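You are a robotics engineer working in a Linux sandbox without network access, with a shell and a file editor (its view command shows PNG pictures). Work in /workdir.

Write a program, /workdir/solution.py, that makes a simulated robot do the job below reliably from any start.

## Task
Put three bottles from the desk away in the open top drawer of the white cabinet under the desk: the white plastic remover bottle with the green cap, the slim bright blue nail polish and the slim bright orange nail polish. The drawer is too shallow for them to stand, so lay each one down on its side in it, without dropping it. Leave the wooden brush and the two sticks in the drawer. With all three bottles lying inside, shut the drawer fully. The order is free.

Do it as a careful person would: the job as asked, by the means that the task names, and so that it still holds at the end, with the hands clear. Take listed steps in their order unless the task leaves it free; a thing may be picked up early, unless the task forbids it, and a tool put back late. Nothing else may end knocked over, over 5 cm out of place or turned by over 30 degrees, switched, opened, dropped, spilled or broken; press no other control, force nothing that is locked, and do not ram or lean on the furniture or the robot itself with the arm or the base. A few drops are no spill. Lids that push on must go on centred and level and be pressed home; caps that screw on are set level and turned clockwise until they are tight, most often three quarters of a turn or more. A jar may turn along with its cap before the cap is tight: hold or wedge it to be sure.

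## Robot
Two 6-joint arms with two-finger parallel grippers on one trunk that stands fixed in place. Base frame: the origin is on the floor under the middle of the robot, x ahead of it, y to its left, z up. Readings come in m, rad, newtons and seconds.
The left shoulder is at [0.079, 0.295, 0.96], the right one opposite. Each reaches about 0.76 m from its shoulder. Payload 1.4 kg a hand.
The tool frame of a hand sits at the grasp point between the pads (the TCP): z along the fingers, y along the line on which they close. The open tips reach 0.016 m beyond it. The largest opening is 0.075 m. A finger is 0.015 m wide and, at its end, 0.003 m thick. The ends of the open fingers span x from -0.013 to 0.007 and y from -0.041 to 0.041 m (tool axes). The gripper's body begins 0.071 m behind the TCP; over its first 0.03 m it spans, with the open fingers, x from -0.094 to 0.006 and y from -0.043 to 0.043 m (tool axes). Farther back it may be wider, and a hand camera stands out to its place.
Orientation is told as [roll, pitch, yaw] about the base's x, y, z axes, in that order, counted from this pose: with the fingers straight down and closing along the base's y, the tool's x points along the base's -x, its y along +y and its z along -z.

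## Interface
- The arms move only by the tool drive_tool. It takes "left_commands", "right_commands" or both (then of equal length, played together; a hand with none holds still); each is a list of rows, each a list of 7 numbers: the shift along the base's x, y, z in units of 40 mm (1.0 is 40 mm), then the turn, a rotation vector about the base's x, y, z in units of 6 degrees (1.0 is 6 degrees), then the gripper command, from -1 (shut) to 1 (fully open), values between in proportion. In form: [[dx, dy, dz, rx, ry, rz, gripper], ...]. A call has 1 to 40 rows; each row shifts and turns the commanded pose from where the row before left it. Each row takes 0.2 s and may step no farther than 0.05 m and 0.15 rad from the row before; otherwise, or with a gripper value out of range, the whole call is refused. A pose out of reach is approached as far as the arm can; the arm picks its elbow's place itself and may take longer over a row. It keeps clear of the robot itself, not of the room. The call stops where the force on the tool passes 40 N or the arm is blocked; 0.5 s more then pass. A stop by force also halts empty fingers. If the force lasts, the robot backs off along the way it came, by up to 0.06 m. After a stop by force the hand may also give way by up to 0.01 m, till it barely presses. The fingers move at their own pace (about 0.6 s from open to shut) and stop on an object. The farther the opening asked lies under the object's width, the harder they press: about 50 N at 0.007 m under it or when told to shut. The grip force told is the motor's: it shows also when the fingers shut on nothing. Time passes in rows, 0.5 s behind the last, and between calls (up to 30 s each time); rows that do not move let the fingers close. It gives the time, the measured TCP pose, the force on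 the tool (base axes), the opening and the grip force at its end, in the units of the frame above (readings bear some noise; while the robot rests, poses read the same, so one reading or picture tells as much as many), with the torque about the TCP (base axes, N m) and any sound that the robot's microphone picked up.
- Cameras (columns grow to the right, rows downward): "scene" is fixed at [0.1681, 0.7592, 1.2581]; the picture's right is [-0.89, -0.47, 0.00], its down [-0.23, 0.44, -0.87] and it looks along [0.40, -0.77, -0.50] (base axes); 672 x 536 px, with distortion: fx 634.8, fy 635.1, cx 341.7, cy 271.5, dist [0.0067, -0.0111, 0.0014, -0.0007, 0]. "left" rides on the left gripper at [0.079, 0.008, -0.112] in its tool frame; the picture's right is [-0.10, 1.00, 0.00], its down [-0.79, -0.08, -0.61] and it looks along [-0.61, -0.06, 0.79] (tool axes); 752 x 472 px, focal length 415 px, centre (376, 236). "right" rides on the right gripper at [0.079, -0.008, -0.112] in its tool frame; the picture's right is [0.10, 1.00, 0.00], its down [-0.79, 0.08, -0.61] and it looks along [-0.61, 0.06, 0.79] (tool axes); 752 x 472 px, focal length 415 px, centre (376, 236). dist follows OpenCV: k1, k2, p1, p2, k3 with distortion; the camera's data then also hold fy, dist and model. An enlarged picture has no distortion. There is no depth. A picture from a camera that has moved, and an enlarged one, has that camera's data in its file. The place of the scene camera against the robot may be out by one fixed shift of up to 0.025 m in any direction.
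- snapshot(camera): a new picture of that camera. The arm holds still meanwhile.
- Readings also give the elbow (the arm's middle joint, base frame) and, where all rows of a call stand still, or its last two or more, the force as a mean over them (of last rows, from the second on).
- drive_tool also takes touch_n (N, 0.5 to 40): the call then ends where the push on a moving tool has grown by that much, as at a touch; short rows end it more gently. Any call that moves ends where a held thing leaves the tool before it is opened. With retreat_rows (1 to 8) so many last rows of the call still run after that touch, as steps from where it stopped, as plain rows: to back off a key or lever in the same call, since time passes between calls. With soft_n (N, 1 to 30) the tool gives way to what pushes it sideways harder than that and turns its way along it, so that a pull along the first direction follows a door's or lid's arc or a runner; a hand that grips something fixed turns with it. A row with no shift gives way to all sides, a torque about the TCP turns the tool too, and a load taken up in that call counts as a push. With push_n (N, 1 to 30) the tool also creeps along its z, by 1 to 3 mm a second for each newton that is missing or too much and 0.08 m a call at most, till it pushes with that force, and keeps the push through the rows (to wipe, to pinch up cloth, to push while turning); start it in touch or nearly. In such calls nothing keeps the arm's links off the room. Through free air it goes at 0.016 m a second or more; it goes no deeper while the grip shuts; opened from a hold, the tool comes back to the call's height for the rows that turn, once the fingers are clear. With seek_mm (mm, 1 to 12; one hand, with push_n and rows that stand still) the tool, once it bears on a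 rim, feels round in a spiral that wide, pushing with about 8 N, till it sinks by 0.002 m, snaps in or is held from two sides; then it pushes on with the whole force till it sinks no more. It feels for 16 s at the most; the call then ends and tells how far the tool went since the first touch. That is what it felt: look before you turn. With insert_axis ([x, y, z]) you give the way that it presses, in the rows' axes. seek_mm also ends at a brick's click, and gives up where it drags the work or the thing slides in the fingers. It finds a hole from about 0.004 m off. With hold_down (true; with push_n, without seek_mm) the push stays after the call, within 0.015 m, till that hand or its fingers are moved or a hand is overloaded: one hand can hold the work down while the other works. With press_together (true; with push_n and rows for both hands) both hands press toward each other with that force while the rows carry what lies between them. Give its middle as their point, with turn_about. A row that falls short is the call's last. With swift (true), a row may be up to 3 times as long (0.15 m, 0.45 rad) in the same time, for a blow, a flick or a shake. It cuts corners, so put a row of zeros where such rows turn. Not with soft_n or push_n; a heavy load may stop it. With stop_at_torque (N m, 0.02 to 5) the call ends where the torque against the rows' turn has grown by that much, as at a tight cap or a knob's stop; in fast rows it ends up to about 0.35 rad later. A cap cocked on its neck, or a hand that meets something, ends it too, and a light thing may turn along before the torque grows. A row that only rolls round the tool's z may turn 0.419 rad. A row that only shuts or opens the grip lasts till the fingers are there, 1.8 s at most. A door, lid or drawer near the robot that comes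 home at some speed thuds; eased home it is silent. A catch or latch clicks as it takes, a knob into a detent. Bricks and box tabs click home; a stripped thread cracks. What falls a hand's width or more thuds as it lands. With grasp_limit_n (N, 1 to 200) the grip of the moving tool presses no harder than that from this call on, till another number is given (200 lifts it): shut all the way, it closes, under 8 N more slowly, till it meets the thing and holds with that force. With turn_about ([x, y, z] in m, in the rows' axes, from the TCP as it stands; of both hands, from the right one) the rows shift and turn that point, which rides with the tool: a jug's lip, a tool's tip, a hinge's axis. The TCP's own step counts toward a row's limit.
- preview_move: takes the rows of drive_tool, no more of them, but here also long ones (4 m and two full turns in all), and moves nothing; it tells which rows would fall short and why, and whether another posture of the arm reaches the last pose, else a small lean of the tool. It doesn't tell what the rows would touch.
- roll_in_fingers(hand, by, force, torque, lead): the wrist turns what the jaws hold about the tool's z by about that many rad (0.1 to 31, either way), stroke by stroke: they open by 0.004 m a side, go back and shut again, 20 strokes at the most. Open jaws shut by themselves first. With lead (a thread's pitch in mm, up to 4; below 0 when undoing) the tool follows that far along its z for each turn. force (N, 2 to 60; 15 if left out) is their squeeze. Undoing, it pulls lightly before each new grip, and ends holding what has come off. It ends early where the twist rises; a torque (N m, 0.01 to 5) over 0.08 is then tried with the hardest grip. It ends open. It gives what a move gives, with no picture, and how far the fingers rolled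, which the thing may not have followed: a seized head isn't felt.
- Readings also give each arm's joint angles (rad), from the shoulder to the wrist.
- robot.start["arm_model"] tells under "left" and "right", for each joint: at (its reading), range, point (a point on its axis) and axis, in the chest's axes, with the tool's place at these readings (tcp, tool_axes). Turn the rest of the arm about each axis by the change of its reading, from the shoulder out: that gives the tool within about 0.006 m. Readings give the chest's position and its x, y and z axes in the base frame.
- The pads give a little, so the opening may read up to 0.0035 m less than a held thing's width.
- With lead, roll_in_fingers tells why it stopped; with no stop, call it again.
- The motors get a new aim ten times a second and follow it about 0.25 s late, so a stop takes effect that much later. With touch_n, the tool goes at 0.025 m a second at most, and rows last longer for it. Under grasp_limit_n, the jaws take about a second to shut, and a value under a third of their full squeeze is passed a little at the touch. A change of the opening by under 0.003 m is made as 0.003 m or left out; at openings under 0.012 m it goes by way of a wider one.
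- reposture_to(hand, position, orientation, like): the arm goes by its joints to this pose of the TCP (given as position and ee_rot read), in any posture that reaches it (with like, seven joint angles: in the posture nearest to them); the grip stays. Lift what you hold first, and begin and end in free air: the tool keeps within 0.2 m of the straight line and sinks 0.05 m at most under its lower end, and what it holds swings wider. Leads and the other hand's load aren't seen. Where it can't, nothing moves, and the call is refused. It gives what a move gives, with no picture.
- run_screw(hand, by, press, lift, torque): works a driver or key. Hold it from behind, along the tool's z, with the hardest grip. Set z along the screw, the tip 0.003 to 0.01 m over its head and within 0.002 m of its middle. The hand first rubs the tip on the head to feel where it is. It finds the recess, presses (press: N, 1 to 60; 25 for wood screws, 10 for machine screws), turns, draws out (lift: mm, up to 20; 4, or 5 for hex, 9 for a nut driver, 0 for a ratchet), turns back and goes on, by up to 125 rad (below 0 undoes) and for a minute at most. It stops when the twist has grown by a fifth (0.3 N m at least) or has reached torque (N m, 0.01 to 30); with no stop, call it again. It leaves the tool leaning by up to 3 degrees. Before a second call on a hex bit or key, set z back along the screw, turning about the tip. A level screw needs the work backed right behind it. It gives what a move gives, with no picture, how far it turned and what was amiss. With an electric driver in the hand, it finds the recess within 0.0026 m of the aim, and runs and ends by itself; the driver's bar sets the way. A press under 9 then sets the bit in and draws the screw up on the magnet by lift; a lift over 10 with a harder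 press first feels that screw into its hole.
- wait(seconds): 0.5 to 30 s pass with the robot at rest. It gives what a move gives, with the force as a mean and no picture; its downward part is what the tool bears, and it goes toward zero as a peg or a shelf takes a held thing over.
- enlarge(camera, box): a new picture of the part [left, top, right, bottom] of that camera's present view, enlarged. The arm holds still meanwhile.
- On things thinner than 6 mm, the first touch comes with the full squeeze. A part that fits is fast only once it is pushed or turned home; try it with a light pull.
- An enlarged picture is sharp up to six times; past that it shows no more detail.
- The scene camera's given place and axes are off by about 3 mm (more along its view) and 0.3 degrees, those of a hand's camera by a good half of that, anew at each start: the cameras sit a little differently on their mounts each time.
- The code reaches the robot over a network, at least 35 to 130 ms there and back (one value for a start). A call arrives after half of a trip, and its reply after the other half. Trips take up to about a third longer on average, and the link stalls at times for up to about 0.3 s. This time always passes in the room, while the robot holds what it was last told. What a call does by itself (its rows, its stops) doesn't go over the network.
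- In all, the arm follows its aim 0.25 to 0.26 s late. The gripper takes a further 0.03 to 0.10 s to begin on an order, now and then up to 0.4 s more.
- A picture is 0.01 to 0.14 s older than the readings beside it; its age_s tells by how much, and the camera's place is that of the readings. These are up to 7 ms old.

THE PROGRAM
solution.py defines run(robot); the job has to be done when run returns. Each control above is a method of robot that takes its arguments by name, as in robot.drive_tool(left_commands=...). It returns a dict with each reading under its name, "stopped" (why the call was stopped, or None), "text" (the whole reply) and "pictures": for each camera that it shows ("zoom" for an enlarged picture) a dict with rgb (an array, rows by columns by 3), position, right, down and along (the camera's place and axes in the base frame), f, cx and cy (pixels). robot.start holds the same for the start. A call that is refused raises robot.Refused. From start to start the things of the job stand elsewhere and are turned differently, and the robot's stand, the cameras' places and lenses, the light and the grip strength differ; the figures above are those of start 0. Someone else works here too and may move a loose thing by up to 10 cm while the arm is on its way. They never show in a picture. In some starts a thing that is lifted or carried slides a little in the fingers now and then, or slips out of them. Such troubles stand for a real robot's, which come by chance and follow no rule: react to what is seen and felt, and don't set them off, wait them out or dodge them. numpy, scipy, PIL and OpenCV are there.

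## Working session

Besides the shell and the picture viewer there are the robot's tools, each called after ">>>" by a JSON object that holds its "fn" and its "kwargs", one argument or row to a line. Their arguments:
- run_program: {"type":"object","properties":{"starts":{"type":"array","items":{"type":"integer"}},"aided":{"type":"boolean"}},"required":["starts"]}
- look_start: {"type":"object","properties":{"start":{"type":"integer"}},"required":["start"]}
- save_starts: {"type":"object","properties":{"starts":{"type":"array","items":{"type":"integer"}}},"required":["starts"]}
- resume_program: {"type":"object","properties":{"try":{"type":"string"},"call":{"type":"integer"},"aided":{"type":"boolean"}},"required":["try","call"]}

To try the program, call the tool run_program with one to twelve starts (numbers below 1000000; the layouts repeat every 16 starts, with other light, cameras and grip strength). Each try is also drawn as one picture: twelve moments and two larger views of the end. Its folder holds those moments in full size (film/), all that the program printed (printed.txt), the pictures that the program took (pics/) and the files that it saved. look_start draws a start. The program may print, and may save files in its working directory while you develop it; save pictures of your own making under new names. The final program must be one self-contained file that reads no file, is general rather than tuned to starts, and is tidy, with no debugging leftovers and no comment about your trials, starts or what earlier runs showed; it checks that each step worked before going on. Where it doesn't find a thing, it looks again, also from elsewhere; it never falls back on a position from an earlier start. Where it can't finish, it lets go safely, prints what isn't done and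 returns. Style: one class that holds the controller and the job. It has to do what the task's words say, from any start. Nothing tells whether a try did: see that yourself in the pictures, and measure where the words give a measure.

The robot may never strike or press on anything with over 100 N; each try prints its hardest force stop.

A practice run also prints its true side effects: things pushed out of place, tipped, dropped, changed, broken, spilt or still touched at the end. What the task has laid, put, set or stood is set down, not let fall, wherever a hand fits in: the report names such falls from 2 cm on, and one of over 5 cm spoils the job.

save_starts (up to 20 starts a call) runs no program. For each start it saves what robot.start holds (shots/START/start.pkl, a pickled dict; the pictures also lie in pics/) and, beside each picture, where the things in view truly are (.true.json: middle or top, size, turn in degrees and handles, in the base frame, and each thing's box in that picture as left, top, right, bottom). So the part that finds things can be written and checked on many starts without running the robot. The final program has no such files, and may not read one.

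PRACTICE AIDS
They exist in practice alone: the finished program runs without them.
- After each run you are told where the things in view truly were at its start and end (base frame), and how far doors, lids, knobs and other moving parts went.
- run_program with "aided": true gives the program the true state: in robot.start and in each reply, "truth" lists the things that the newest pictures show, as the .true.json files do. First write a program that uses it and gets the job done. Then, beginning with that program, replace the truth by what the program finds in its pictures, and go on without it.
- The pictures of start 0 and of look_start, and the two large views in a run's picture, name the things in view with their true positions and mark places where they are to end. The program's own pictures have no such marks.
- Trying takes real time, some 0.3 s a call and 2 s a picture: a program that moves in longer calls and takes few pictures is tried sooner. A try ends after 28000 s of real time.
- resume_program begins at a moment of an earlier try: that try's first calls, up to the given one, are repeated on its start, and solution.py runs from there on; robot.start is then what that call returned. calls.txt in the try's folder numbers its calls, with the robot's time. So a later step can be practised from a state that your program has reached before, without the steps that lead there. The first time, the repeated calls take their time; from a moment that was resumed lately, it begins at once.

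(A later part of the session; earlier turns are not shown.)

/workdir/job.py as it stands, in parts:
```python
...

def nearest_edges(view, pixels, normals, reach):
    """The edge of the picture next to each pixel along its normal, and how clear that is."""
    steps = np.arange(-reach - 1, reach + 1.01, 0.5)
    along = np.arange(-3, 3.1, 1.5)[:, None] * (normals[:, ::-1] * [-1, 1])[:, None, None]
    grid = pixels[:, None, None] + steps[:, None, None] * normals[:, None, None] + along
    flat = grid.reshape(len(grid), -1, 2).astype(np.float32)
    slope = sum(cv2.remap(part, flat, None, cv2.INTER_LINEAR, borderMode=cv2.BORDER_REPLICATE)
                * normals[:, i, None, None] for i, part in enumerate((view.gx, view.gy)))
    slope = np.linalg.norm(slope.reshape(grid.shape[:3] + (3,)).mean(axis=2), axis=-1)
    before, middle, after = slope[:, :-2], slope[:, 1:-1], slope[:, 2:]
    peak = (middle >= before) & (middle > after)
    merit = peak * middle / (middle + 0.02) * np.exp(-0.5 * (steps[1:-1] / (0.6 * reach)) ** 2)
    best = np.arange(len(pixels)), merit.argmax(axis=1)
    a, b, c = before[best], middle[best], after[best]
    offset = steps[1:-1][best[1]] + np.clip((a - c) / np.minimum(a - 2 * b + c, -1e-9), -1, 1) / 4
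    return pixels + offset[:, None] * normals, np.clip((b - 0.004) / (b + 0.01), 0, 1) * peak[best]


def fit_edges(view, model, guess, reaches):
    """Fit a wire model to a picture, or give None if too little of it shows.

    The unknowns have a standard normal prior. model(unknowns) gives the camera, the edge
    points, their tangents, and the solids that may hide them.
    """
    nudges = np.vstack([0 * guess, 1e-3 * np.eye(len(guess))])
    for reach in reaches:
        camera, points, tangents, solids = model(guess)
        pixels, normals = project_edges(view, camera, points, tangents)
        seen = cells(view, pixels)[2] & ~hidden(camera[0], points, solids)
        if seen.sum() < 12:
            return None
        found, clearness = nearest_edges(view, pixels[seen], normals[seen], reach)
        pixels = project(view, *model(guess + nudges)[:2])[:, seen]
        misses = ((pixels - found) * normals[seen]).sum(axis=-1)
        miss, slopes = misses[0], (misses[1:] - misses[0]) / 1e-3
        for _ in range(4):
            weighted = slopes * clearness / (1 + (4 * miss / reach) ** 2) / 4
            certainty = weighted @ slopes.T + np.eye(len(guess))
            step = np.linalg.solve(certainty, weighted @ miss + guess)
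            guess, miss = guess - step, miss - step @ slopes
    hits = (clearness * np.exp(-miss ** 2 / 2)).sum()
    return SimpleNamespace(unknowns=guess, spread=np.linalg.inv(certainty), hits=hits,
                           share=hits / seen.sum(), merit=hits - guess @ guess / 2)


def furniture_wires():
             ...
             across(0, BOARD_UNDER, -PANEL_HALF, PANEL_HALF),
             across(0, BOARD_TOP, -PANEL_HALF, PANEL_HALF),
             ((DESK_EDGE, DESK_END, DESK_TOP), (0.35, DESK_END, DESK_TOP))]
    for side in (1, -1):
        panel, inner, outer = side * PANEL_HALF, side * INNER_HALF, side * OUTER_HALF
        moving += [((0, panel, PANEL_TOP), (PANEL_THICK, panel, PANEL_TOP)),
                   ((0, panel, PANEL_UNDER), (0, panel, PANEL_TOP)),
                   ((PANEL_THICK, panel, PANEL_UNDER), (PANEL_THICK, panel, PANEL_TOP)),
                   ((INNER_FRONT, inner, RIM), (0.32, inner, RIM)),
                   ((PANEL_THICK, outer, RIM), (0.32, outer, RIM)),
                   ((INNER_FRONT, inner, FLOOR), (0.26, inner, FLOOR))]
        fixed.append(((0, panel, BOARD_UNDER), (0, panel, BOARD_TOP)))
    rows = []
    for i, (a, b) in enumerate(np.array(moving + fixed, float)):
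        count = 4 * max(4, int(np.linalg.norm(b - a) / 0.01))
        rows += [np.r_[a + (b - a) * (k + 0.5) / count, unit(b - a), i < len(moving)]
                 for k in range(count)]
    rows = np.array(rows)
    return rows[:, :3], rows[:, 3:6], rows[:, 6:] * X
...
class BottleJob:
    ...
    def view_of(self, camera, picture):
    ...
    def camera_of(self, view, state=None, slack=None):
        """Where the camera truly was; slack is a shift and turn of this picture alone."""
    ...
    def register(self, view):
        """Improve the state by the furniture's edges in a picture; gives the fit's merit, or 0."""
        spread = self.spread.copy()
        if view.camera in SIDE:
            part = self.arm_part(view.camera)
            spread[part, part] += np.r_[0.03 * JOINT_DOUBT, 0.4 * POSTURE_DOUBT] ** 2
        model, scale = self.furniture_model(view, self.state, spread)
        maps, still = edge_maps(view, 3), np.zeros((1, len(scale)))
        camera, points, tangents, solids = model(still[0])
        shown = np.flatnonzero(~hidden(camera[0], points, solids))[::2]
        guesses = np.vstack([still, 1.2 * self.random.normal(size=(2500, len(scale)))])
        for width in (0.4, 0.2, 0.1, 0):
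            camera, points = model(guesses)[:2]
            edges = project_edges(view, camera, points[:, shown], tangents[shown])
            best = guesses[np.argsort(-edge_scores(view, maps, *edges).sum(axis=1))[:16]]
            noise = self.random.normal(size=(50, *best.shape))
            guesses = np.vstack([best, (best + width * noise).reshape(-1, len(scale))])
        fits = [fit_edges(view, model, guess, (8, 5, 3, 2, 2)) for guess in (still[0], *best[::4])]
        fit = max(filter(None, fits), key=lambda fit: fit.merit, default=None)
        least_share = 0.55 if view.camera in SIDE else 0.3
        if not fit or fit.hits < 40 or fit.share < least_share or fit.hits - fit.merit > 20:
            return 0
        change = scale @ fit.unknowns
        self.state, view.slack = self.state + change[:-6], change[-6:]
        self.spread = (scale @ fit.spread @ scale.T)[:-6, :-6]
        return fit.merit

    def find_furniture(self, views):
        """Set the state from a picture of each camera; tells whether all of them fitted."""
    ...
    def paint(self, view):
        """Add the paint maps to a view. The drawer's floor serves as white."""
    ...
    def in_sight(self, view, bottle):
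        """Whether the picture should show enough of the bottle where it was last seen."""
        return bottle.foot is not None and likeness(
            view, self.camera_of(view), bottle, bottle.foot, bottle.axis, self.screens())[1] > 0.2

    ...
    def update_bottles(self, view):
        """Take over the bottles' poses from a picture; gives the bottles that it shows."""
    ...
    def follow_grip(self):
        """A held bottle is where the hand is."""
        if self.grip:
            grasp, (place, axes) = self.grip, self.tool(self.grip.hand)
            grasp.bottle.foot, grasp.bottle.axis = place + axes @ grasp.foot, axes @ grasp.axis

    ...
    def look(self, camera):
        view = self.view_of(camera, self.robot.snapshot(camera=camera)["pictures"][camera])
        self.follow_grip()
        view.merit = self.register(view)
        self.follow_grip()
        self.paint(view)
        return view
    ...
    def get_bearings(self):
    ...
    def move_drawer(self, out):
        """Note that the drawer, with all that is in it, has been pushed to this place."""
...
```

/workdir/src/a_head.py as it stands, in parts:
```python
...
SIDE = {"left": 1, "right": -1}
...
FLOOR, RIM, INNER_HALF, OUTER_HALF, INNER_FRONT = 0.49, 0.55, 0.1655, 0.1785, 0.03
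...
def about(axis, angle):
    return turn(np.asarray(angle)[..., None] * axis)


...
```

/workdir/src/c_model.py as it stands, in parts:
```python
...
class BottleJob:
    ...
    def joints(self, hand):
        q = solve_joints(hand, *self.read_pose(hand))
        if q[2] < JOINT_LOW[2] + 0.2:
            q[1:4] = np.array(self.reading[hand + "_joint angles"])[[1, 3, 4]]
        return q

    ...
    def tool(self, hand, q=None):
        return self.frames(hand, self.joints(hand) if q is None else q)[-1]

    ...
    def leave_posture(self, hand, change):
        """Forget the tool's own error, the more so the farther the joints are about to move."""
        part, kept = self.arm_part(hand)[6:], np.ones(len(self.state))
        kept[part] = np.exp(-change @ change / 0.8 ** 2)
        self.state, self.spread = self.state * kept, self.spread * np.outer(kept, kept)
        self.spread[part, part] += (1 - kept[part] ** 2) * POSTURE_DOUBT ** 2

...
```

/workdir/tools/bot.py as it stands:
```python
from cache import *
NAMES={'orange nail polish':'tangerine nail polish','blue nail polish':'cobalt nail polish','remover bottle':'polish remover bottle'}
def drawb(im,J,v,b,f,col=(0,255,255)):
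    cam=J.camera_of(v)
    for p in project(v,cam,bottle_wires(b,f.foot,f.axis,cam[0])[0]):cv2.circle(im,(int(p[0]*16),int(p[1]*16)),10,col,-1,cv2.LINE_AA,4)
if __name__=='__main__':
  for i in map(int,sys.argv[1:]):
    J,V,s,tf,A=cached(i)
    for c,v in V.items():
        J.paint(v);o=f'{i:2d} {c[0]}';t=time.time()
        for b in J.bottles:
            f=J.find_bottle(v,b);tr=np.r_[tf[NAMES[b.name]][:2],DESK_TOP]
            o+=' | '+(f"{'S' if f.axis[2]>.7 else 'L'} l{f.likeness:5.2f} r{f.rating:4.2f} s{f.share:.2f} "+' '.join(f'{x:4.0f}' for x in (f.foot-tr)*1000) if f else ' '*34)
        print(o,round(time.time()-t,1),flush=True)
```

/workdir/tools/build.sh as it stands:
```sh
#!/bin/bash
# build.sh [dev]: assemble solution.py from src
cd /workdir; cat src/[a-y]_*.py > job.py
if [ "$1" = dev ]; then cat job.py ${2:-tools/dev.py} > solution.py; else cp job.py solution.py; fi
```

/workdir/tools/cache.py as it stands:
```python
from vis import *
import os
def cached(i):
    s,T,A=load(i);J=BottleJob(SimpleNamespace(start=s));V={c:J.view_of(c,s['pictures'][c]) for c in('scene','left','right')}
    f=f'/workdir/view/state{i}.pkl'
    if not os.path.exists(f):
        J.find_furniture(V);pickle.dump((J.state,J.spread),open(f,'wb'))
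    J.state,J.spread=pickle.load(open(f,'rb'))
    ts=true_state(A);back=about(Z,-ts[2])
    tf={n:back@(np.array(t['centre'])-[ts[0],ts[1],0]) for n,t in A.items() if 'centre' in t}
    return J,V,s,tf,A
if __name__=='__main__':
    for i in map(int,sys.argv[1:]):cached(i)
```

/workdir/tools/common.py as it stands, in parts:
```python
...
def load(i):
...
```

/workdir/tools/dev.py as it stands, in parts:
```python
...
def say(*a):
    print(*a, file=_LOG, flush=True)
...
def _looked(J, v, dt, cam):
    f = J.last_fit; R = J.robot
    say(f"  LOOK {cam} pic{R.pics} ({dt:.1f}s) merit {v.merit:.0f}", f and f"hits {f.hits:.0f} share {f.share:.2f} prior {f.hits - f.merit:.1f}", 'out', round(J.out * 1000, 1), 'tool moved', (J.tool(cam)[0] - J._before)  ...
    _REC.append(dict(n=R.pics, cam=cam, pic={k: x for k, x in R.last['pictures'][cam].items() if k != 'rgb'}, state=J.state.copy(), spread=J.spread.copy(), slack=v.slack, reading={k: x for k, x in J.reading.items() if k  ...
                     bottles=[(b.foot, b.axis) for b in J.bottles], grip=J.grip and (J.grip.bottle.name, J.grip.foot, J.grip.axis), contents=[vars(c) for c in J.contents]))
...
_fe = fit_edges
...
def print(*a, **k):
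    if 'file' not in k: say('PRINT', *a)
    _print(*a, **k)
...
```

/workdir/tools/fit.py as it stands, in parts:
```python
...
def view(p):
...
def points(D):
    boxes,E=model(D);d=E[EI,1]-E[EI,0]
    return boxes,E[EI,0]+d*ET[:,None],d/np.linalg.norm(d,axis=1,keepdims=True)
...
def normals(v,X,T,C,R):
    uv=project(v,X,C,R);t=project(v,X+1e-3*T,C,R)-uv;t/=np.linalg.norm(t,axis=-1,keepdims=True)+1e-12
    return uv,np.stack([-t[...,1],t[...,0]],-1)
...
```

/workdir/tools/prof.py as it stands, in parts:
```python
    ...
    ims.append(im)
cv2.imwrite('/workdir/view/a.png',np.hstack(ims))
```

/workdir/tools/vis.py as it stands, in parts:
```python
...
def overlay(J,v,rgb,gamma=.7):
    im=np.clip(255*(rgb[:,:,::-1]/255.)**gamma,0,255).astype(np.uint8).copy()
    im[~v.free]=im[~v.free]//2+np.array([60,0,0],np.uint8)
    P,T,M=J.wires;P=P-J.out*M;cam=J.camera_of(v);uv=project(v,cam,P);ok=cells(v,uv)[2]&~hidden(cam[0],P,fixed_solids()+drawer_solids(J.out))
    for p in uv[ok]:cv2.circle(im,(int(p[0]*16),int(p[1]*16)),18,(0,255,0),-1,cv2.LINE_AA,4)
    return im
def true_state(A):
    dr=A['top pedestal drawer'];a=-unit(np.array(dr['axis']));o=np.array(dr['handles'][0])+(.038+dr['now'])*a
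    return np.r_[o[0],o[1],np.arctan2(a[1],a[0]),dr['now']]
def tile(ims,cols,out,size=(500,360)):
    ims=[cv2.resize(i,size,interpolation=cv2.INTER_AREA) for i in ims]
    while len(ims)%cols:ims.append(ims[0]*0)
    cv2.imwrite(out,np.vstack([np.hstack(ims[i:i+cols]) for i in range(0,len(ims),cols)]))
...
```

```bash
cd /workdir; rm -f view/state*.pkl; cat > tools/rerun.py <<'E'
# rerun.py run...: replay the recorded pictures through the present perception
from bot import *
import glob,job
FITS=[];_fe=job.fit_edges
def fe(view,model,guess,reaches):
    f=_fe(view,model,guess,reaches)
    if f and len(reaches)==5:FITS.append(f)
    return f
job.fit_edges=fe
def rerun(run,keep=None,say=print):
    d=glob.glob(f'/workdir/runs/{run}*')[0];rec=pickle.load(open(d+'/rec.pkl','rb'));i=int(d.split('start')[-1].split('_')[0])
    s,T,A=load(i);files=sorted(f for f in glob.glob(d+'/pics/*.png') if not f.split('/')[-1].startswith('000'))
    R=SimpleNamespace(start=s);J=BottleJob(R);J.get_bearings();ts=true_state(A);back=about(Z,-ts[2])
    last={h:J.joints(h) for h in SIDE};out=rec[0]['prior'][0][3];res=[]
    for r in rec:
        J.reading=r['reading'];cam=r['cam']
        for h in SIDE:
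            J.leave_posture(h,J.joints(h)-last[h]);last[h]=J.joints(h)
        if abs(r['prior'][0][3]-out)>.005:J.move_drawer(r['prior'][0][3])
        out=r['state'][3]
        if J.grip and not r['grip']:J.grip.bottle.foot=None;J.spread[3,3]+=.004**2
        J.grip=r['grip'] and SimpleNamespace(bottle=next(b for b in J.bottles if b.name==r['grip'][0]),foot=r['grip'][1],axis=r['grip'][2],hand=cam)
        p=dict(r['pic'],rgb=cv2.imread(files[r['n']-1])[:,:,::-1].copy());R.snapshot=lambda camera:{'pictures':{camera:p}}
        before=J.tool(cam)[0] if cam in SIDE else np.zeros(3);FITS.clear();v=J.look(cam);f=max(FITS,key=lambda f:f.merit,default=None)
        if cam=='scene':
            J.update_bottles(v);continue
        o=f"{run[-2:]}:{r['n']:2d} {'G' if J.grip else ' '} {'ok ' if v.merit else 'REJ'} "+(f"h{f.hits:3.0f} s{f.share:.2f} p{f.hits-f.merit:4.1f}" if f else ' '*16)+f" mv{np.round((J.tool(cam)[0]-before)*1000).astype(int)}"
        T={t['name']:t for t in r['truth'] or []}
        if out>.1:
            if keep is not None:keep[r['n']]=pickle.dumps((J.state,J.spread,[(b.foot,b.axis) for b in J.bottles]))
            should=[b for b in J.bottles if J.in_sight(v,b) and not(J.grip and J.grip.bottle is b)];found=J.update_bottles(v)
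            for b in J.bottles:
                t=T.get(NAMES[b.name]);held=J.grip and J.grip.bottle is b
                if t and (held or any(b is x for x in found)):
                    mid=b.foot+b.axis*(.0665 if 'remo' in b.name else .029);e=(mid-back@(np.array(t['centre'])-[ts[0],ts[1],0]))*1000
                    dist=np.linalg.norm(mid-J.camera_of(v)[0])
                    if dist<.3:o+=f" | {b.name[:3]}{'*' if held else ''} {np.round(e).astype(int)}"
                    res.append((dist,bool(held),b.axis[2]>.7,*e))
                elif any(b is x for x in should) and not any(b is x for x in found):o+=f" | {b.name[:3]} MISS {np.linalg.norm(b.foot-J.camera_of(v)[0]):.2f}"
        else:o+=f' out {J.out*1000:.1f}'
        say(o,flush=True)
    return res
if __name__=='__main__':
    for run in sys.argv[1:]:rerun(run)
E
export OMP_NUM_THREADS=1 OPENBLAS_NUM_THREADS=1; cd tools; (python3 rerun.py 012_start29 012_start19 > /tmp/r1.txt 2>&1 &  python3 rerun.py 012_start31 012_start24 012_start28 > /tmp/r2.txt 2>&1; wait); cat /tmp/r1.txt /tmp/r2.txt | sed -E 's/\[ +/[/g; s/ +/ /g'
```

```text
29: 1 ok h274 s0.82 p 2.3 mv[-8 5 -9]
29: 3 ok h 44 s0.88 p 1.1 mv[-4 -1 -2]
29: 5 ok h 71 s0.78 p 0.3 mv[3 1 1] | ora [5 -4 2] | blu MISS 0.23
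29: 6 ok h 75 s0.70 p 0.7 mv[0 1 -1] | ora [4 -5 2]
29: 7 G ok h144 s0.62 p 1.6 mv[-5 6 1] | ora* [1 -2 1]
29: 8 ok h283 s0.80 p 1.4 mv[-2 2 1]
29:10 ok h 46 s0.87 p 1.2 mv[-5 -1 -1]
29:12 REJ mv[0 0 0] | rem [1 3 3]
29:13 REJ mv[0 0 0] | rem [1 -1 2]
29:14 G ok h165 s0.66 p 5.6 mv[0 -13 3] | ora MISS 0.39 | rem* [1 -17 1]
29:15 ok h283 s0.79 p 1.0 mv[0 5 0]
29:17 REJ h 33 s0.54 p 1.5 mv[0 0 0] | blu [1 -1 4]
29:18 ok h287 s0.79 p 0.4 mv[0 2 0]
29:20 ok h 46 s0.71 p 1.1 mv[0 0 -6] | blu [9 -2 1]
29:21 ok h285 s0.80 p 0.7 mv[0 3 1]
29:23 ok h 73 s0.84 p 1.3 mv[-1 0 -6] | blu [8 -5 -1]
29:24 REJ h 29 s0.81 p 0.2 mv[0 0 0] | blu [7 -2 1]
29:25 ok h287 s0.79 p 0.6 mv[0 3 1]
29:27 ok h 41 s0.65 p 0.3 mv[1 0 -3] | blu [4 0 0]
29:28 ok h288 s0.79 p 0.7 mv[0 3 1]
29:30 REJ h 35 s0.54 p 1.0 mv[0 0 0] | blu [1 1 3]
29:31 ok h294 s0.79 p 0.4 mv[-1 1 1]
29:33 REJ h 45 s0.49 p 6.8 mv[0 0 0] | blu [10 -1 5]
29:34 ok h290 s0.79 p 0.4 mv[0 3 1]
29:36 ok h 44 s0.69 p 0.7 mv[0 0 -5] | blu [8 0 0]
29:37 ok h284 s0.79 p 0.4 mv[-1 0 2]
29:39 ok h 45 s0.71 p 0.8 mv[0 0 -5] | blu [5 -3 0]
29:40 REJ h 35 s0.85 p 0.0 mv[0 0 0] | blu [5 0 2]
29:41 ok h286 s0.79 p 0.4 mv[0 2 2]
29:43 ok h 62 s0.84 p 0.8 mv[-1 0 -5] | blu [7 0 -1]
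29:44 REJ h 29 s0.79 p 0.1 mv[0 0 0] | blu [6 0 2]
29:45 ok h290 s0.80 p 0.4 mv[0 2 2]
29:47 ok h 57 s0.60 p 4.0 mv[-1 0 -10] | blu [48 -17 3]
29:48 REJ h 29 s0.79 p 0.4 mv[0 0 0] | blu MISS 0.20
29:49 G ok h131 s0.76 p 1.4 mv[4 -2 6] | blu* [0 -6 1] | rem [1 1 1]
29:50 ok h289 s0.80 p 0.4 mv[-1 2 2]
29:52 ok h179 s0.76 p 2.7 mv[1 -4 9]
29:53 ok h294 s0.79 p 1.0 mv[-4 0 -1] out -0.7
19: 1 ok h272 s0.81 p 0.7 mv[-1 3 -5]
19: 3 ok h 46 s0.84 p 0.8 mv[-4 -1 -2]
19: 5 ok h256 s0.75 p 0.7 mv[4 0 3]
19: 6 ok h 80 s0.75 p 7.7 mv[18 -1 8] | ora [6 -7 1] | blu [1 -6 0] | rem [8 -11 2]
19: 7 ok h 57 s0.56 p 2.8 mv[-5 0 -1] | ora [4 -7 2] | blu [0 -8 1] | rem [5 -11 2]
19: 8 G ok h 93 s0.77 p 0.5 mv[-3 2 -1] | ora* [-2 -4 1]
19: 9 ok h276 s0.71 p 1.1 mv[-2 0 -4]
19:11 ok h235 s0.78 p 0.2 mv[-1 1 -2]
19:12 REJ h 43 s0.46 p 2.5 mv[0 0 0] | blu [2 -1 2] | rem [-3 -1 0]
19:13 ok h 41 s0.79 p 4.2 mv[1 1 -4] | blu [4 -2 -2] | rem [4 -1 -2]
19:14 G REJ h115 s0.51 p 0.4 mv[0 0 0] | ora [1 -3 -1] | blu* [4 -7 -5]
19:15 ok h277 s0.80 p 0.8 mv[0 -1 -1]
19:17 ok h 43 s0.84 p 0.4 mv[-2 -1 -1]
19:19 REJ mv[0 0 0] | rem [6 -1 -1]
19:20 ok h275 s0.80 p 0.7 mv[0 0 0]
19:22 ok h 42 s0.84 p 0.3 mv[-2 -1 -1]
19:24 REJ h 14 s0.82 p 0.0 mv[0 0 0] | rem [6 -2 -1]
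19:25 REJ h 12 s0.80 p 0.1 mv[0 0 0] | rem [2 -4 -1]
19:26 G ok h107 s0.65 p 0.6 mv[-2 1 -4] | blu [-4 0 0] | rem* [-1 2 3]
19:27 ok h278 s0.80 p 0.8 mv[0 -2 0]
19:29 ok h100 s0.75 p 0.9 mv[1 4 -1] | ora [4 -1 -2] | blu [2 3 0]
19:30 ok h289 s0.76 p 1.4 mv[2 1 2] out -0.9
31: 1 ok h280 s0.77 p 0.6 mv[-3 2 -3]
31: 3 ok h237 s0.71 p 1.0 mv[5 -2 3]
31: 4 ok h102 s0.78 p 0.4 mv[4 -1 0] | ora [6 -5 3] | blu [0 -8 2] | rem [-4 -14 0]
31: 5 ok h 94 s0.80 p 0.0 mv[0 0 0] | ora [-2 -10 0] | blu [4 -7 3] | rem [-6 -16 -2]
31: 6 G ok h219 s0.63 p 0.9 mv[2 3 3] | ora* [2 -7 7]
31: 7 ok h283 s0.73 p 0.5 mv[-1 -2 -1]
31: 9 ok h220 s0.74 p 0.6 mv[-4 1 -2]
31:10 REJ mv[0 0 0] | blu [2 3 3] | rem [2 2 2]
31:11 REJ mv[0 0 0] | rem [4 3 4]
31:12 G ok h132 s0.59 p 4.1 mv[-5 -12 -1] | ora [1 -14 1] | rem* [-2 -13 4]
31:13 ok h280 s0.77 p 0.4 mv[0 3 -1]
31:15 REJ h 40 s0.49 p 0.4 mv[0 0 0] | blu [0 -2 2]
31:16 ok h275 s0.76 p 0.3 mv[0 3 -1]
31:18 ok h 51 s0.64 p 0.6 mv[4 1 -1] | blu MISS 0.19
31:19 ok h277 s0.76 p 0.3 mv[-1 2 0]
31:21 ok h 54 s0.55 p 0.3 mv[1 0 -2] | blu MISS 0.20
31:22 ok h279 s0.76 p 0.2 mv[-1 2 -1]
31:24 ok h 79 s0.64 p 0.5 mv[2 0 1]
31:25 REJ h 44 s0.50 p 3.2 mv[0 0 0]
31:26 G ok h158 s0.58 p 0.4 mv[-2 2 -1] | ora MISS 0.40 | blu* [1 8 2]
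31:27 G ok h 88 s0.68 p 0.5 mv[0 1 -2] | blu* [-1 2 3] | rem MISS 0.33
31:28 ok h276 s0.76 p 0.1 mv[0 0 0]
31:30 ok h150 s0.73 p 0.3 mv[-1 -3 0]
24: 1 ok h289 s0.81 p 1.7 mv[3 3 4]
24: 3 ok h247 s0.77 p 1.5 mv[-7 0 -8]
24: 4 ok h 71 s0.82 p 1.6 mv[5 -3 2] | ora [8 1 2] | blu [5 3 1]
24: 5 ok h 65 s0.70 p 0.4 mv[2 0 1] | ora [7 1 2] | blu [6 4 1]
24: 6 G ok h 58 s0.64 p 1.1 mv[-6 0 -3] | ora* [3 -5 4]
24: 7 ok h278 s0.73 p 1.2 mv[-4 2 -2]
24: 9 REJ h 37 s0.55 p 0.6 mv[0 0 0] | blu [6 0 1]
24:10 REJ h 37 s0.64 p 0.8 mv[0 0 0] | blu [6 0 1] | rem [-3 -5 -1]
24:11 G ok h122 s0.56 p 1.5 mv[-6 2 0] | ora [1 -1 -1] | blu* [-3 5 6]
24:12 ok h279 s0.73 p 0.7 mv[-3 1 -1]
24:14 ok h249 s0.81 p 2.0 mv[6 0 6]
24:15 REJ mv[0 0 0] | rem [-2 17 1]
24:16 ok h291 s0.82 p 0.6 mv[3 1 1]
24:18 REJ mv[0 0 0] | rem [-1 18 0]
24:19 ok h292 s0.82 p 0.3 mv[2 0 0]
24:21 REJ mv[0 0 0] | rem [1 18 0]
24:22 ok h289 s0.82 p 0.2 mv[2 1 1]
24:24 REJ mv[0 0 0] | rem [0 19 0]
24:25 ok h289 s0.82 p 0.1 mv[1 0 0]
24:27 REJ mv[0 0 0] | rem [0 19 0]
24:28 ok h291 s0.82 p 0.1 mv[2 0 1]
24:30 REJ mv[0 0 0] | rem [4 18 1]
24:31 ok h292 s0.82 p 0.1 mv[1 0 1]
24:33 REJ mv[0 0 0] | rem [-2 20 -1]
24:34 REJ mv[0 0 0] | rem [-4 21 -3]
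24:35 ok h297 s0.82 p 0.1 mv[1 0 0]
24:37 REJ mv[0 0 0] | rem [-1 20 -1]
24:38 ok h295 s0.82 p 0.1 mv[2 0 1]
24:40 REJ mv[0 0 0] | rem [3 19 1]
24:41 ok h291 s0.82 p 0.0 mv[1 0 1]
24:43 REJ mv[0 0 0] | rem [4 18 1]
24:44 ok h294 s0.82 p 0.0 mv[1 0 0]
28: 1 ok h260 s0.83 p 0.7 mv[3 -2 3]
28: 3 ok h 65 s0.76 p 0.0 mv[0 0 -1] | ora [-4 5 3] | blu [9 4 4] | rem MISS 0.34
28: 4 ok h260 s0.84 p 0.3 mv[2 0 1]
28: 6 ok h 67 s0.67 p 0.1 mv[2 0 0] | ora [-5 3 1] | blu [-2 3 2] | rem MISS 0.34
28: 7 REJ h 65 s0.50 p 0.1 mv[0 0 0] | ora [-5 4 1] | blu [-2 4 2]
28: 8 G ok h182 s0.71 p 2.3 mv[8 -1 5] | ora* [1 -3 6]
28: 9 ok h267 s0.83 p 0.1 mv[0 0 -1]
28:11 ok h 57 s0.60 p 0.6 mv[0 0 -2] | blu [-1 0 2]
28:12 ok h 41 s0.77 p 1.1 mv[1 0 -2] | blu [3 3 2]
28:13 G REJ h135 s0.52 p 1.1 mv[0 0 0] | ora [0 -2 -1] | blu* [-4 2 3]
28:14 ok h263 s0.84 p 0.2 mv[1 0 0]
28:16 REJ mv[0 0 0] | rem [-2 6 3]
28:17 ok h258 s0.83 p 0.2 mv[1 2 0]
28:19 REJ mv[0 0 0] | rem [-5 6 3]
28:20 REJ mv[0 0 0] | rem [-3 6 3]
28:21 G ok h121 s0.65 p 0.2 mv[1 1 0] | blu [-3 0 -3] | rem* [-1 2 2]
28:22 ok h262 s0.83 p 0.1 mv[0 -1 0]
28:24 ok h107 s0.77 p 1.0 mv[3 2 2] | ora [4 -9 -4] | blu [0 -4 1]
28:25 ok h299 s0.79 p 0.9 mv[1 0 1] out -0.8
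```

```bash
cd /workdir/tools; cat >> rerun.py <<'E'
E
python3 - <<'E'
s=open('rerun.py').read()
s=s.replace("        if cam=='scene':\n","        if keep is not None:keep[r['n']]=pickle.dumps((J._pre,J.state,J.spread,v.slack,[(b.foot,b.axis) for b in J.bottles],J.whites,J.mounts,p,r))\n        if cam=='scene':\n")
s=s.replace("            if keep is not None:keep[r['n']]=pickle.dumps((J.state,J.spread,[(b.foot,b.axis) for b in J.bottles]))\n","")
s=s.replace("FITS.clear();v=J.look","FITS.clear();J._pre=(J.state.copy(),J.spread.copy());v=J.look")
s=s.replace("    for run in sys.argv[1:]:rerun(run)","""    for run in sys.argv[1:]:
        keep={};res=rerun(run,keep);pickle.dump(keep,open(f'/tmp/keep_{run}.pkl','wb'))""")
s=s.replace("if __name__","""_S=[]
def kept(tag,prior=False):
    run,n=tag.split(':');run=run if '_' in run else '012_start'+run
    pre,st,sp,slack,bs,wh,mo,p,r=pickle.loads(pickle.load(open(f'/tmp/keep_{run}.pkl','rb'))[int(n)])
    if not _S:_S.append(load(0)[0])
    J=BottleJob(SimpleNamespace(start=_S[0]));J.mounts=mo;J.whites=wh;J.reading=r['reading'];J.state,J.spread=pre if prior else (st,sp)
    for b,x in zip(J.bottles,bs):b.foot,b.axis=x
    J.grip=r['grip'] and SimpleNamespace(bottle=next(b for b in J.bottles if b.name==r['grip'][0]),foot=r['grip'][1],axis=r['grip'][2],hand=r['cam'])
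    v=J.view_of(r['cam'],p);J.follow_grip()
    if not prior:v.slack=slack
    J.paint(v);return J,v,p,r
if __name__""")
open('rerun.py','w').write(s)
E
cat > see.py <<'E'
# see.py run:pic[p] ...: overlay of the replayed state (p: before the fit)
from rerun import *
ims=[]
for a in sys.argv[1:]:
    J,v,p,r=kept(a.rstrip('pr'),a.endswith('p'));J.wires=[w[::2] for w in J.wires]
    im=overlay(J,v,p['rgb']) if not a.endswith('r') else np.clip(255*(p['rgb'][:,:,::-1]/255.)**.7,0,255).astype(np.uint8).copy()
    for b in J.bottles:
        if b.foot is not None and not a.endswith('r'):drawb(im,J,v,b,b,(0,0,255))
    cv2.putText(im,a,(5,25),0,.7,(0,255,255),2);ims.append(im)
tile(ims,min(len(ims),2 if len(ims)<=6 else 3),'/workdir/view/a.png',(752,472) if len(ims)<=6 else (564,354))
E
export OMP_NUM_THREADS=1 OPENBLAS_NUM_THREADS=1; (python3 rerun.py 012_start29 012_start19 012_start28 > /tmp/r1.txt 2>&1 &  python3 rerun.py 012_start31 012_start24  > /tmp/r2.txt 2>&1; wait); python3 see.py 29:14p 29:14 31:12p 31:12
```

```text
(no output)
```

View /workdir/view/a.png

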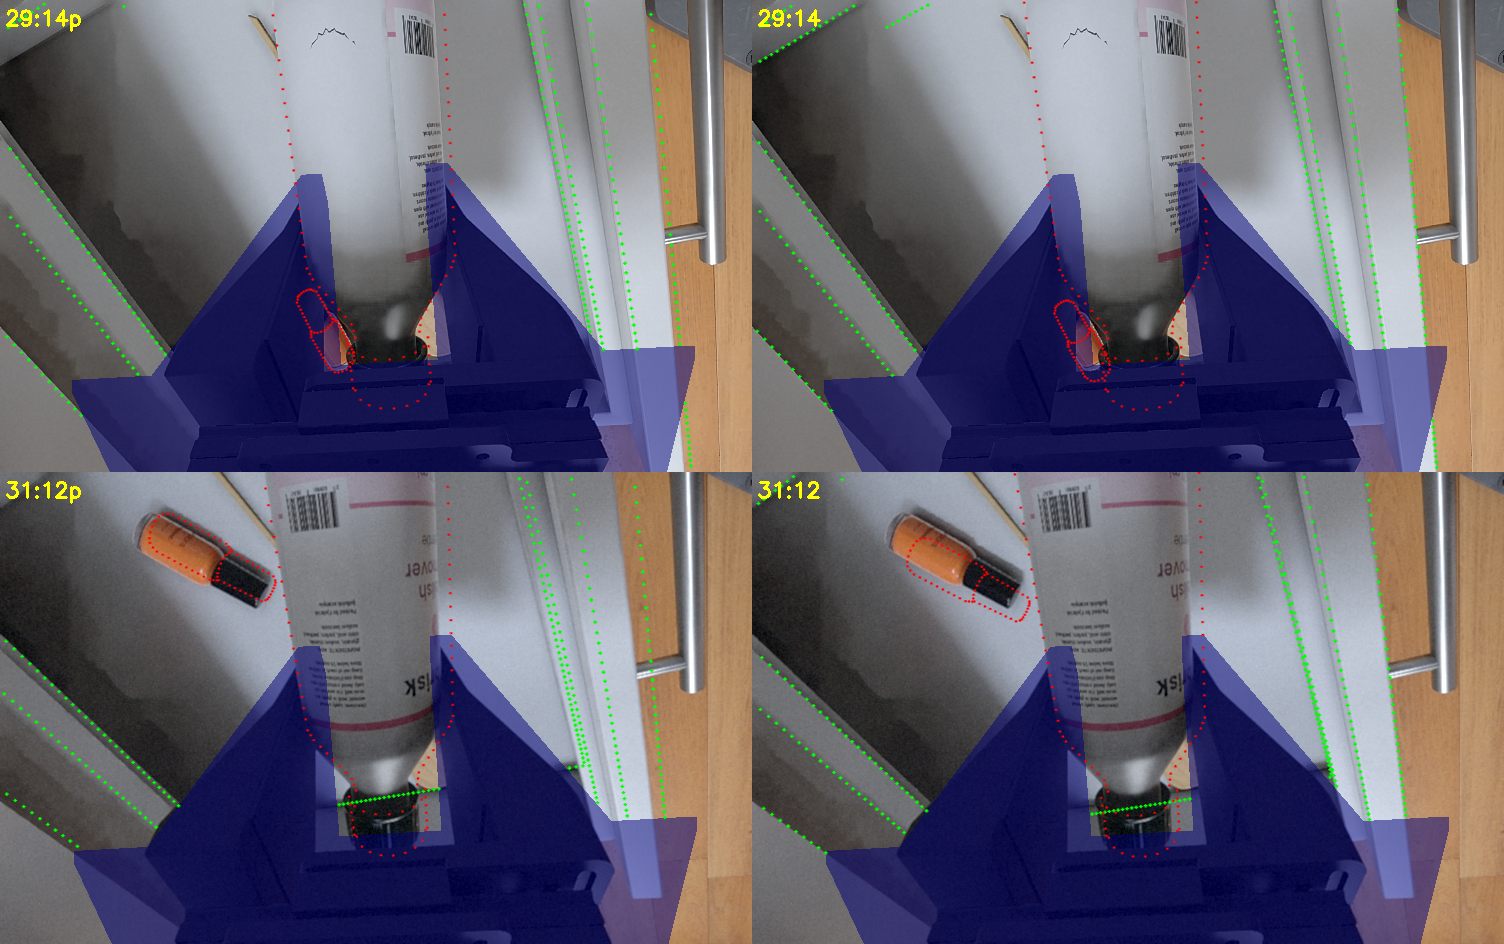

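```bash
cd /workdir/tools; python3 - <<'E'
s=open('rerun.py').read()
s=s.replace("res.append((dist,bool(held),b.axis[2]>.7,*e))","c=J.camera_of(v);res.append((r['n'],b.name,bool(held),b.axis[2]>.7,(mid-c[0])@c[1],mid-e/1000))")
s=s.replace("pickle.dump(keep,open(f'/tmp/keep_{run}.pkl','wb'))","pickle.dump(keep,open(f'/tmp/keep_{run}.pkl','wb'));pickle.dump(res,open(f'/workdir/view/marks_{run}.pkl','wb'))")
open('rerun.py','w').write(s)
E
cat > bench.py <<'E'
# bench.py tag run...: registration alone on recorded pictures, judged by bottles with known true places
from rerun import *
import os
def bench(run):
    d=glob.glob(f'/workdir/runs/{run}*')[0];rec=pickle.load(open(d+'/rec.pkl','rb'));i=int(d.split('start')[-1].split('_')[0])
    s,T,A=load(i);files=sorted(f for f in glob.glob(d+'/pics/*.png') if not f.split('/')[-1].startswith('000'));marks=pickle.load(open(f'/workdir/view/marks_{run}.pkl','rb'))
    R=SimpleNamespace(start=s);J=BottleJob(R);f=f'/workdir/view/state{i}.pkl';J.paint=lambda v:None
    if not os.path.exists(f):
        J.find_furniture({c:J.view_of(c,s['pictures'][c]) for c in('scene','left','right')});pickle.dump((J.state,J.spread),open(f,'wb'))
    J.state,J.spread=pickle.load(open(f,'rb'))
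    last={h:J.joints(h) for h in SIDE};out=rec[0]['prior'][0][3];res=[]
    for r in rec:
        J.reading=r['reading'];cam=r['cam']
        if cam=='scene' or (run[-2:] in('24','29') and 21<r['n']<(99 if '24' in run else 47)):continue
        for h in SIDE:
            J.leave_posture(h,J.joints(h)-last[h]);last[h]=J.joints(h)
        if abs(r['prior'][0][3]-out)>.005:J.move_drawer(r['prior'][0][3])
        out=r['state'][3]
        if J.grip and not r['grip']:J.spread[3,3]+=.004**2
        for b,x in zip(J.bottles,r['bottles']):b.foot,b.axis=x
        J.grip=r['grip'] and SimpleNamespace(bottle=next(b for b in J.bottles if b.name==r['grip'][0]),foot=r['grip'][1],axis=r['grip'][2],hand=cam)
        p=dict(r['pic'],rgb=cv2.imread(files[r['n']-1])[:,:,::-1].copy());R.snapshot=lambda camera:{'pictures':{camera:p}}
        c0=J.camera_of(J.view_of(cam,p));FITS.clear();v=J.look(cam);f=max(FITS,key=lambda f:f.merit,default=None);c=J.camera_of(v)
        ms=[m for m in marks if m[0]==r['n'] and np.linalg.norm(m[4])<.3]
        if J.grip:ms=[m for m in ms if m[2]]
        if ms and out>.1:
            m=min(ms,key=lambda m:np.linalg.norm(m[4]));e=[(k[0]+k[1]@m[4]-m[5])*1000 for k in(c0,c)]
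            res.append((f"{run.split('start')[1]}:{r['n']}",m[2],m[3],bool(v.merit),f.hits if f else 0,f.share if f else 0,*e))
    return res
if __name__=='__main__':
    if sys.argv[1]=='sum':
        R=sum((pickle.load(open(f,'rb')) for f in glob.glob('/tmp/bench_*.pkl')),[])
        for name,sel in(('held',[r for r in R if r[1]]),('near',[r for r in R if not r[1] and r[2]])):
            a,b=(np.array([r[k] for r in sel]) for k in(6,7));n=np.linalg.norm(b,axis=1)
            print(name,len(sel),'ok',sum(r[3] for r in sel),'before rms',np.sqrt((a**2).mean(0)),'after mean',b.mean(0),'rms',np.sqrt((b**2).mean(0)))
            print('   worst',' '.join(f"{sel[i][0]}{'' if sel[i][3] else 'R'}{np.round(b[i]).astype(int)}" for i in np.argsort(-n)[:7]).replace('[ ','[').replace('  ',' '))
            print('   rej',' '.join(f"{r[0]}/{r[4]:.0f}/{r[5]:.2f}" for r in sel if not r[3] and r[4]>15))
    else:pickle.dump(sum(map(bench,sys.argv[2:]),[]),open(f'/tmp/bench_{sys.argv[1]}.pkl','wb'))
E
cat > bench.sh <<'E'
#!/bin/bash
cd /workdir; tools/build.sh dev; cd tools; export OMP_NUM_THREADS=1 OPENBLAS_NUM_THREADS=1
python3 bench.py a 011_start4 011_start5 012_start18 012_start19 012_start24 012_start25 012_start26 &
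python3 bench.py b 011_start6 011_start7 012_start27 012_start28 012_start29 012_start30 012_start31; wait; python3 bench.py sum
E
chmod +x bench.sh; export OMP_NUM_THREADS=1 OPENBLAS_NUM_THREADS=1; time (python3 rerun.py 011_start4 011_start5 012_start18 012_start19 012_start24 012_start25 012_start26 > /tmp/r1.txt 2>&1 &  python3 rerun.py 011_start6 011_start7 012_start27 012_start28 012_start29 012_start30 012_start31 > /tmp/r2.txt 2>&1; wait); tail -n 2 /tmp/r1.txt /tmp/r2.txt
```

```text
==> /tmp/r1.txt <==
26:18   ok  h111 s0.80 p 0.7 mv[3 3 1] | rem [ 7  5 -1]
26:19   ok  h294 s0.77 p 1.3 mv[1 2 0] out -0.6

==> /tmp/r2.txt <==
31:28   ok  h276 s0.76 p 0.1 mv[0 0 0]
31:30   ok  h150 s0.73 p 0.3 mv[-1 -3  0]
real	7m1.300s
user	13m21.809s
sys	0m17.503s
```

```bash
cd /workdir/tools; time ./bench.sh
```

```text
held 43 ok 40 before rms [3.4 4.7 4.4] after mean [-0.2 -2.4  3.7] rms [2.1 5.7 4.8]
   worst 29:14[ 1 -17  1] 26:15[-2 -11 10] 26:10[ 0 -14  2] 6:15[2 -7 10] 5:10[1 -7 8] 6:5[3 -5 9] 30:5[1 -7 8]
   rej 19:14/119/0.53 28:13/134/0.52 31:26/170/0.53
near 89 ok 43 before rms [6.5 5.7 3.1] after mean [1.9 0.1 1.3] rms [6.5 5.7 2.1]
   worst 29:47[48 -20  8] 24:18R[-2 19 0] 24:21R[1 18 0] 24:15R[-2 18 1] 27:4[10 -4 -1] 26:13R[-5 -10  0] 29:20R[8 -2 7]
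   rej 4:28/19/0.32 4:29/26/0.61 5:13/38/0.54 5:14/34/0.77 18:3/23/0.45 18:4/19/0.46 19:12/44/0.46 24:10/39/0.70 26:8/17/0.74 26:9/17/0.65 6:9/38/0.83 7:4/50/0.52 7:9/36/0.78 27:9/33/0.80 28:7/65/0.50 29:20/35/0.54 30:13/33/0.45 31:15/39/0.49
real	1m58.033s
user	3m39.514s
sys	0m9.402s
```

```bash
cd /workdir; cat > tools/ed.py <<'E'
def sub(f,a,b,n=1):
    f='/workdir/src/'+dict(a='a_head',b='b_sight',c='c_model',d='d_look',e='e_plan',f='f_move',g='g_job')[f]+'.py'
    s=open(f).read();assert s.count(a)>=1,(f,a);assert n!=1 or s.count(a)==1,(f,a,s.count(a));open(f,'w').write(s.replace(a,b))
E
cd tools; python3 - <<'E'
from ed import sub
sub('b','''def nearest_edges(view, pixels, normals, reach):
    """The edge of the picture next to each pixel along its normal, and how clear that is."""
''','''def nearest_edges(view, pixels, normals, grain, reach):
    """The edge next to each pixel, within reach grains along its normal, and how clear it is."""
''')
sub('b','''    grid = pixels[:, None, None] + steps[:, None, None] * normals[:, None, None] + along
''','''    strides = normals * grain[:, None]
    grid = pixels[:, None, None] + steps[:, None, None] * strides[:, None, None] + along
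''')
sub('b',"return pixels + offset[:, None] * normals,","return pixels + offset[:, None] * strides,")
sub('b','''        found, clearness = nearest_edges(view, pixels[seen], normals[seen], reach)
''','''        grain = np.clip(0.3 / np.linalg.norm(points[seen] - camera[0], axis=1), 1, 3)
        found, clearness = nearest_edges(view, pixels[seen], normals[seen], grain, reach)
''')
sub('b',"misses = ((pixels - found) * normals[seen]).sum(axis=-1)","misses = ((pixels - found) * normals[seen]).sum(axis=-1) / grain")
sub('b',"weighted = slopes * clearness / (1 + (4 * miss / reach) ** 2) / 4","weighted = slopes * clearness / (1 + (4 * miss / reach) ** 2) / (4 * grain)")
sub('b',"share=hits / seen.sum(), merit=hits - guess @ guess / 2)","share=hits / seen.sum(), strain=guess @ guess / 2,\n                           merit=hits / 4 - guess @ guess / 2)")
sub('b',"(0.32, inner, RIM)","(0.38, inner, RIM)")
sub('b',"(0.32, outer, RIM)","(0.38, outer, RIM)")
sub('b',"(0.26, inner, FLOOR)","(0.38, inner, FLOOR)")
sub('d','''        least_share = 0.55 if view.camera in SIDE else 0.3
        if not fit or fit.hits < 40 or fit.share < least_share or fit.hits - fit.merit > 20:
''','''        least_share = 0.45 if view.camera in SIDE else 0.3
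        if not fit or fit.hits < 25 or fit.share < least_share or fit.strain > 20 or fit.merit < 3:
''')
E
sed -i 's/f.hits-f.merit/f.strain/' rerun.py; sed -i 's/f.hits - f.merit/f.strain/' dev.py; rm ../view/state*.pkl; time ./bench.sh
```

```text
held 43 ok 43 before rms [3.3 4.8 4.3] after mean [ 0.  -2.9  3.5] rms [2.  6.2 4.7]
   worst 29:14[ 1 -17  1] 26:15[-1 -11 10] 31:12[-2 -13  4] 4:8[ 1 -13  1] 6:15[3 -7 10] 6:5[3 -7 9] 19:14[4 -7 -7]
   rej 
near 89 ok 56 before rms [6.6 5.6 2.9] after mean [1.4 0.  0.7] rms [6.8 5.6 2.2]
   worst 29:47[48 -20  8] 24:18R[-1 19 0] 24:21R[2 18 0] 24:15R[-2 17 0] 19:6[-12 -6 -3] 4:28[9 -6 0] 31:5[-2 -10  0]
   rej 4:29/22/0.57 18:3/24/0.52 19:13/20/0.57 26:8/18/0.78 26:9/19/0.69
real	1m54.178s
user	3m34.048s
sys	0m8.968s
```

```bash
cd /workdir/tools; python3 - <<'E'
s=open('bench.py').read()
s=s.replace("FITS.clear();v=J.look(cam);","FITS.clear();pre=(J.state.copy(),J.spread.copy());v=J.look(cam);keep[r['n']]=pickle.dumps((pre,J.state,J.spread,v.slack,[(b.foot,b.axis) for b in J.bottles],r['whites'],J.mounts,p,r));")
s=s.replace("res=[]\n","res=[];keep={}\n").replace("    return res\n","    pickle.dump(keep,open(f'/tmp/keep_{run}.pkl','wb'));return res\n")
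open('bench.py','w').write(s)
s=open('rerun.py').read()
s=s.replace("run=run if '_' in run else '012_start'+run","run=run if '_' in run else ('012_start' if int(run)>7 else '011_start')+run")
open('rerun.py','w').write(s)
E
export OMP_NUM_THREADS=1 OPENBLAS_NUM_THREADS=1; (python3 bench.py x 012_start29 012_start31 & python3 bench.py y 011_start4 012_start26; wait); rm /tmp/bench_[xy].pkl; python3 see.py 29:14r 29:14 31:12r 31:12 4:8p 4:8
```

```text
(no output)
```

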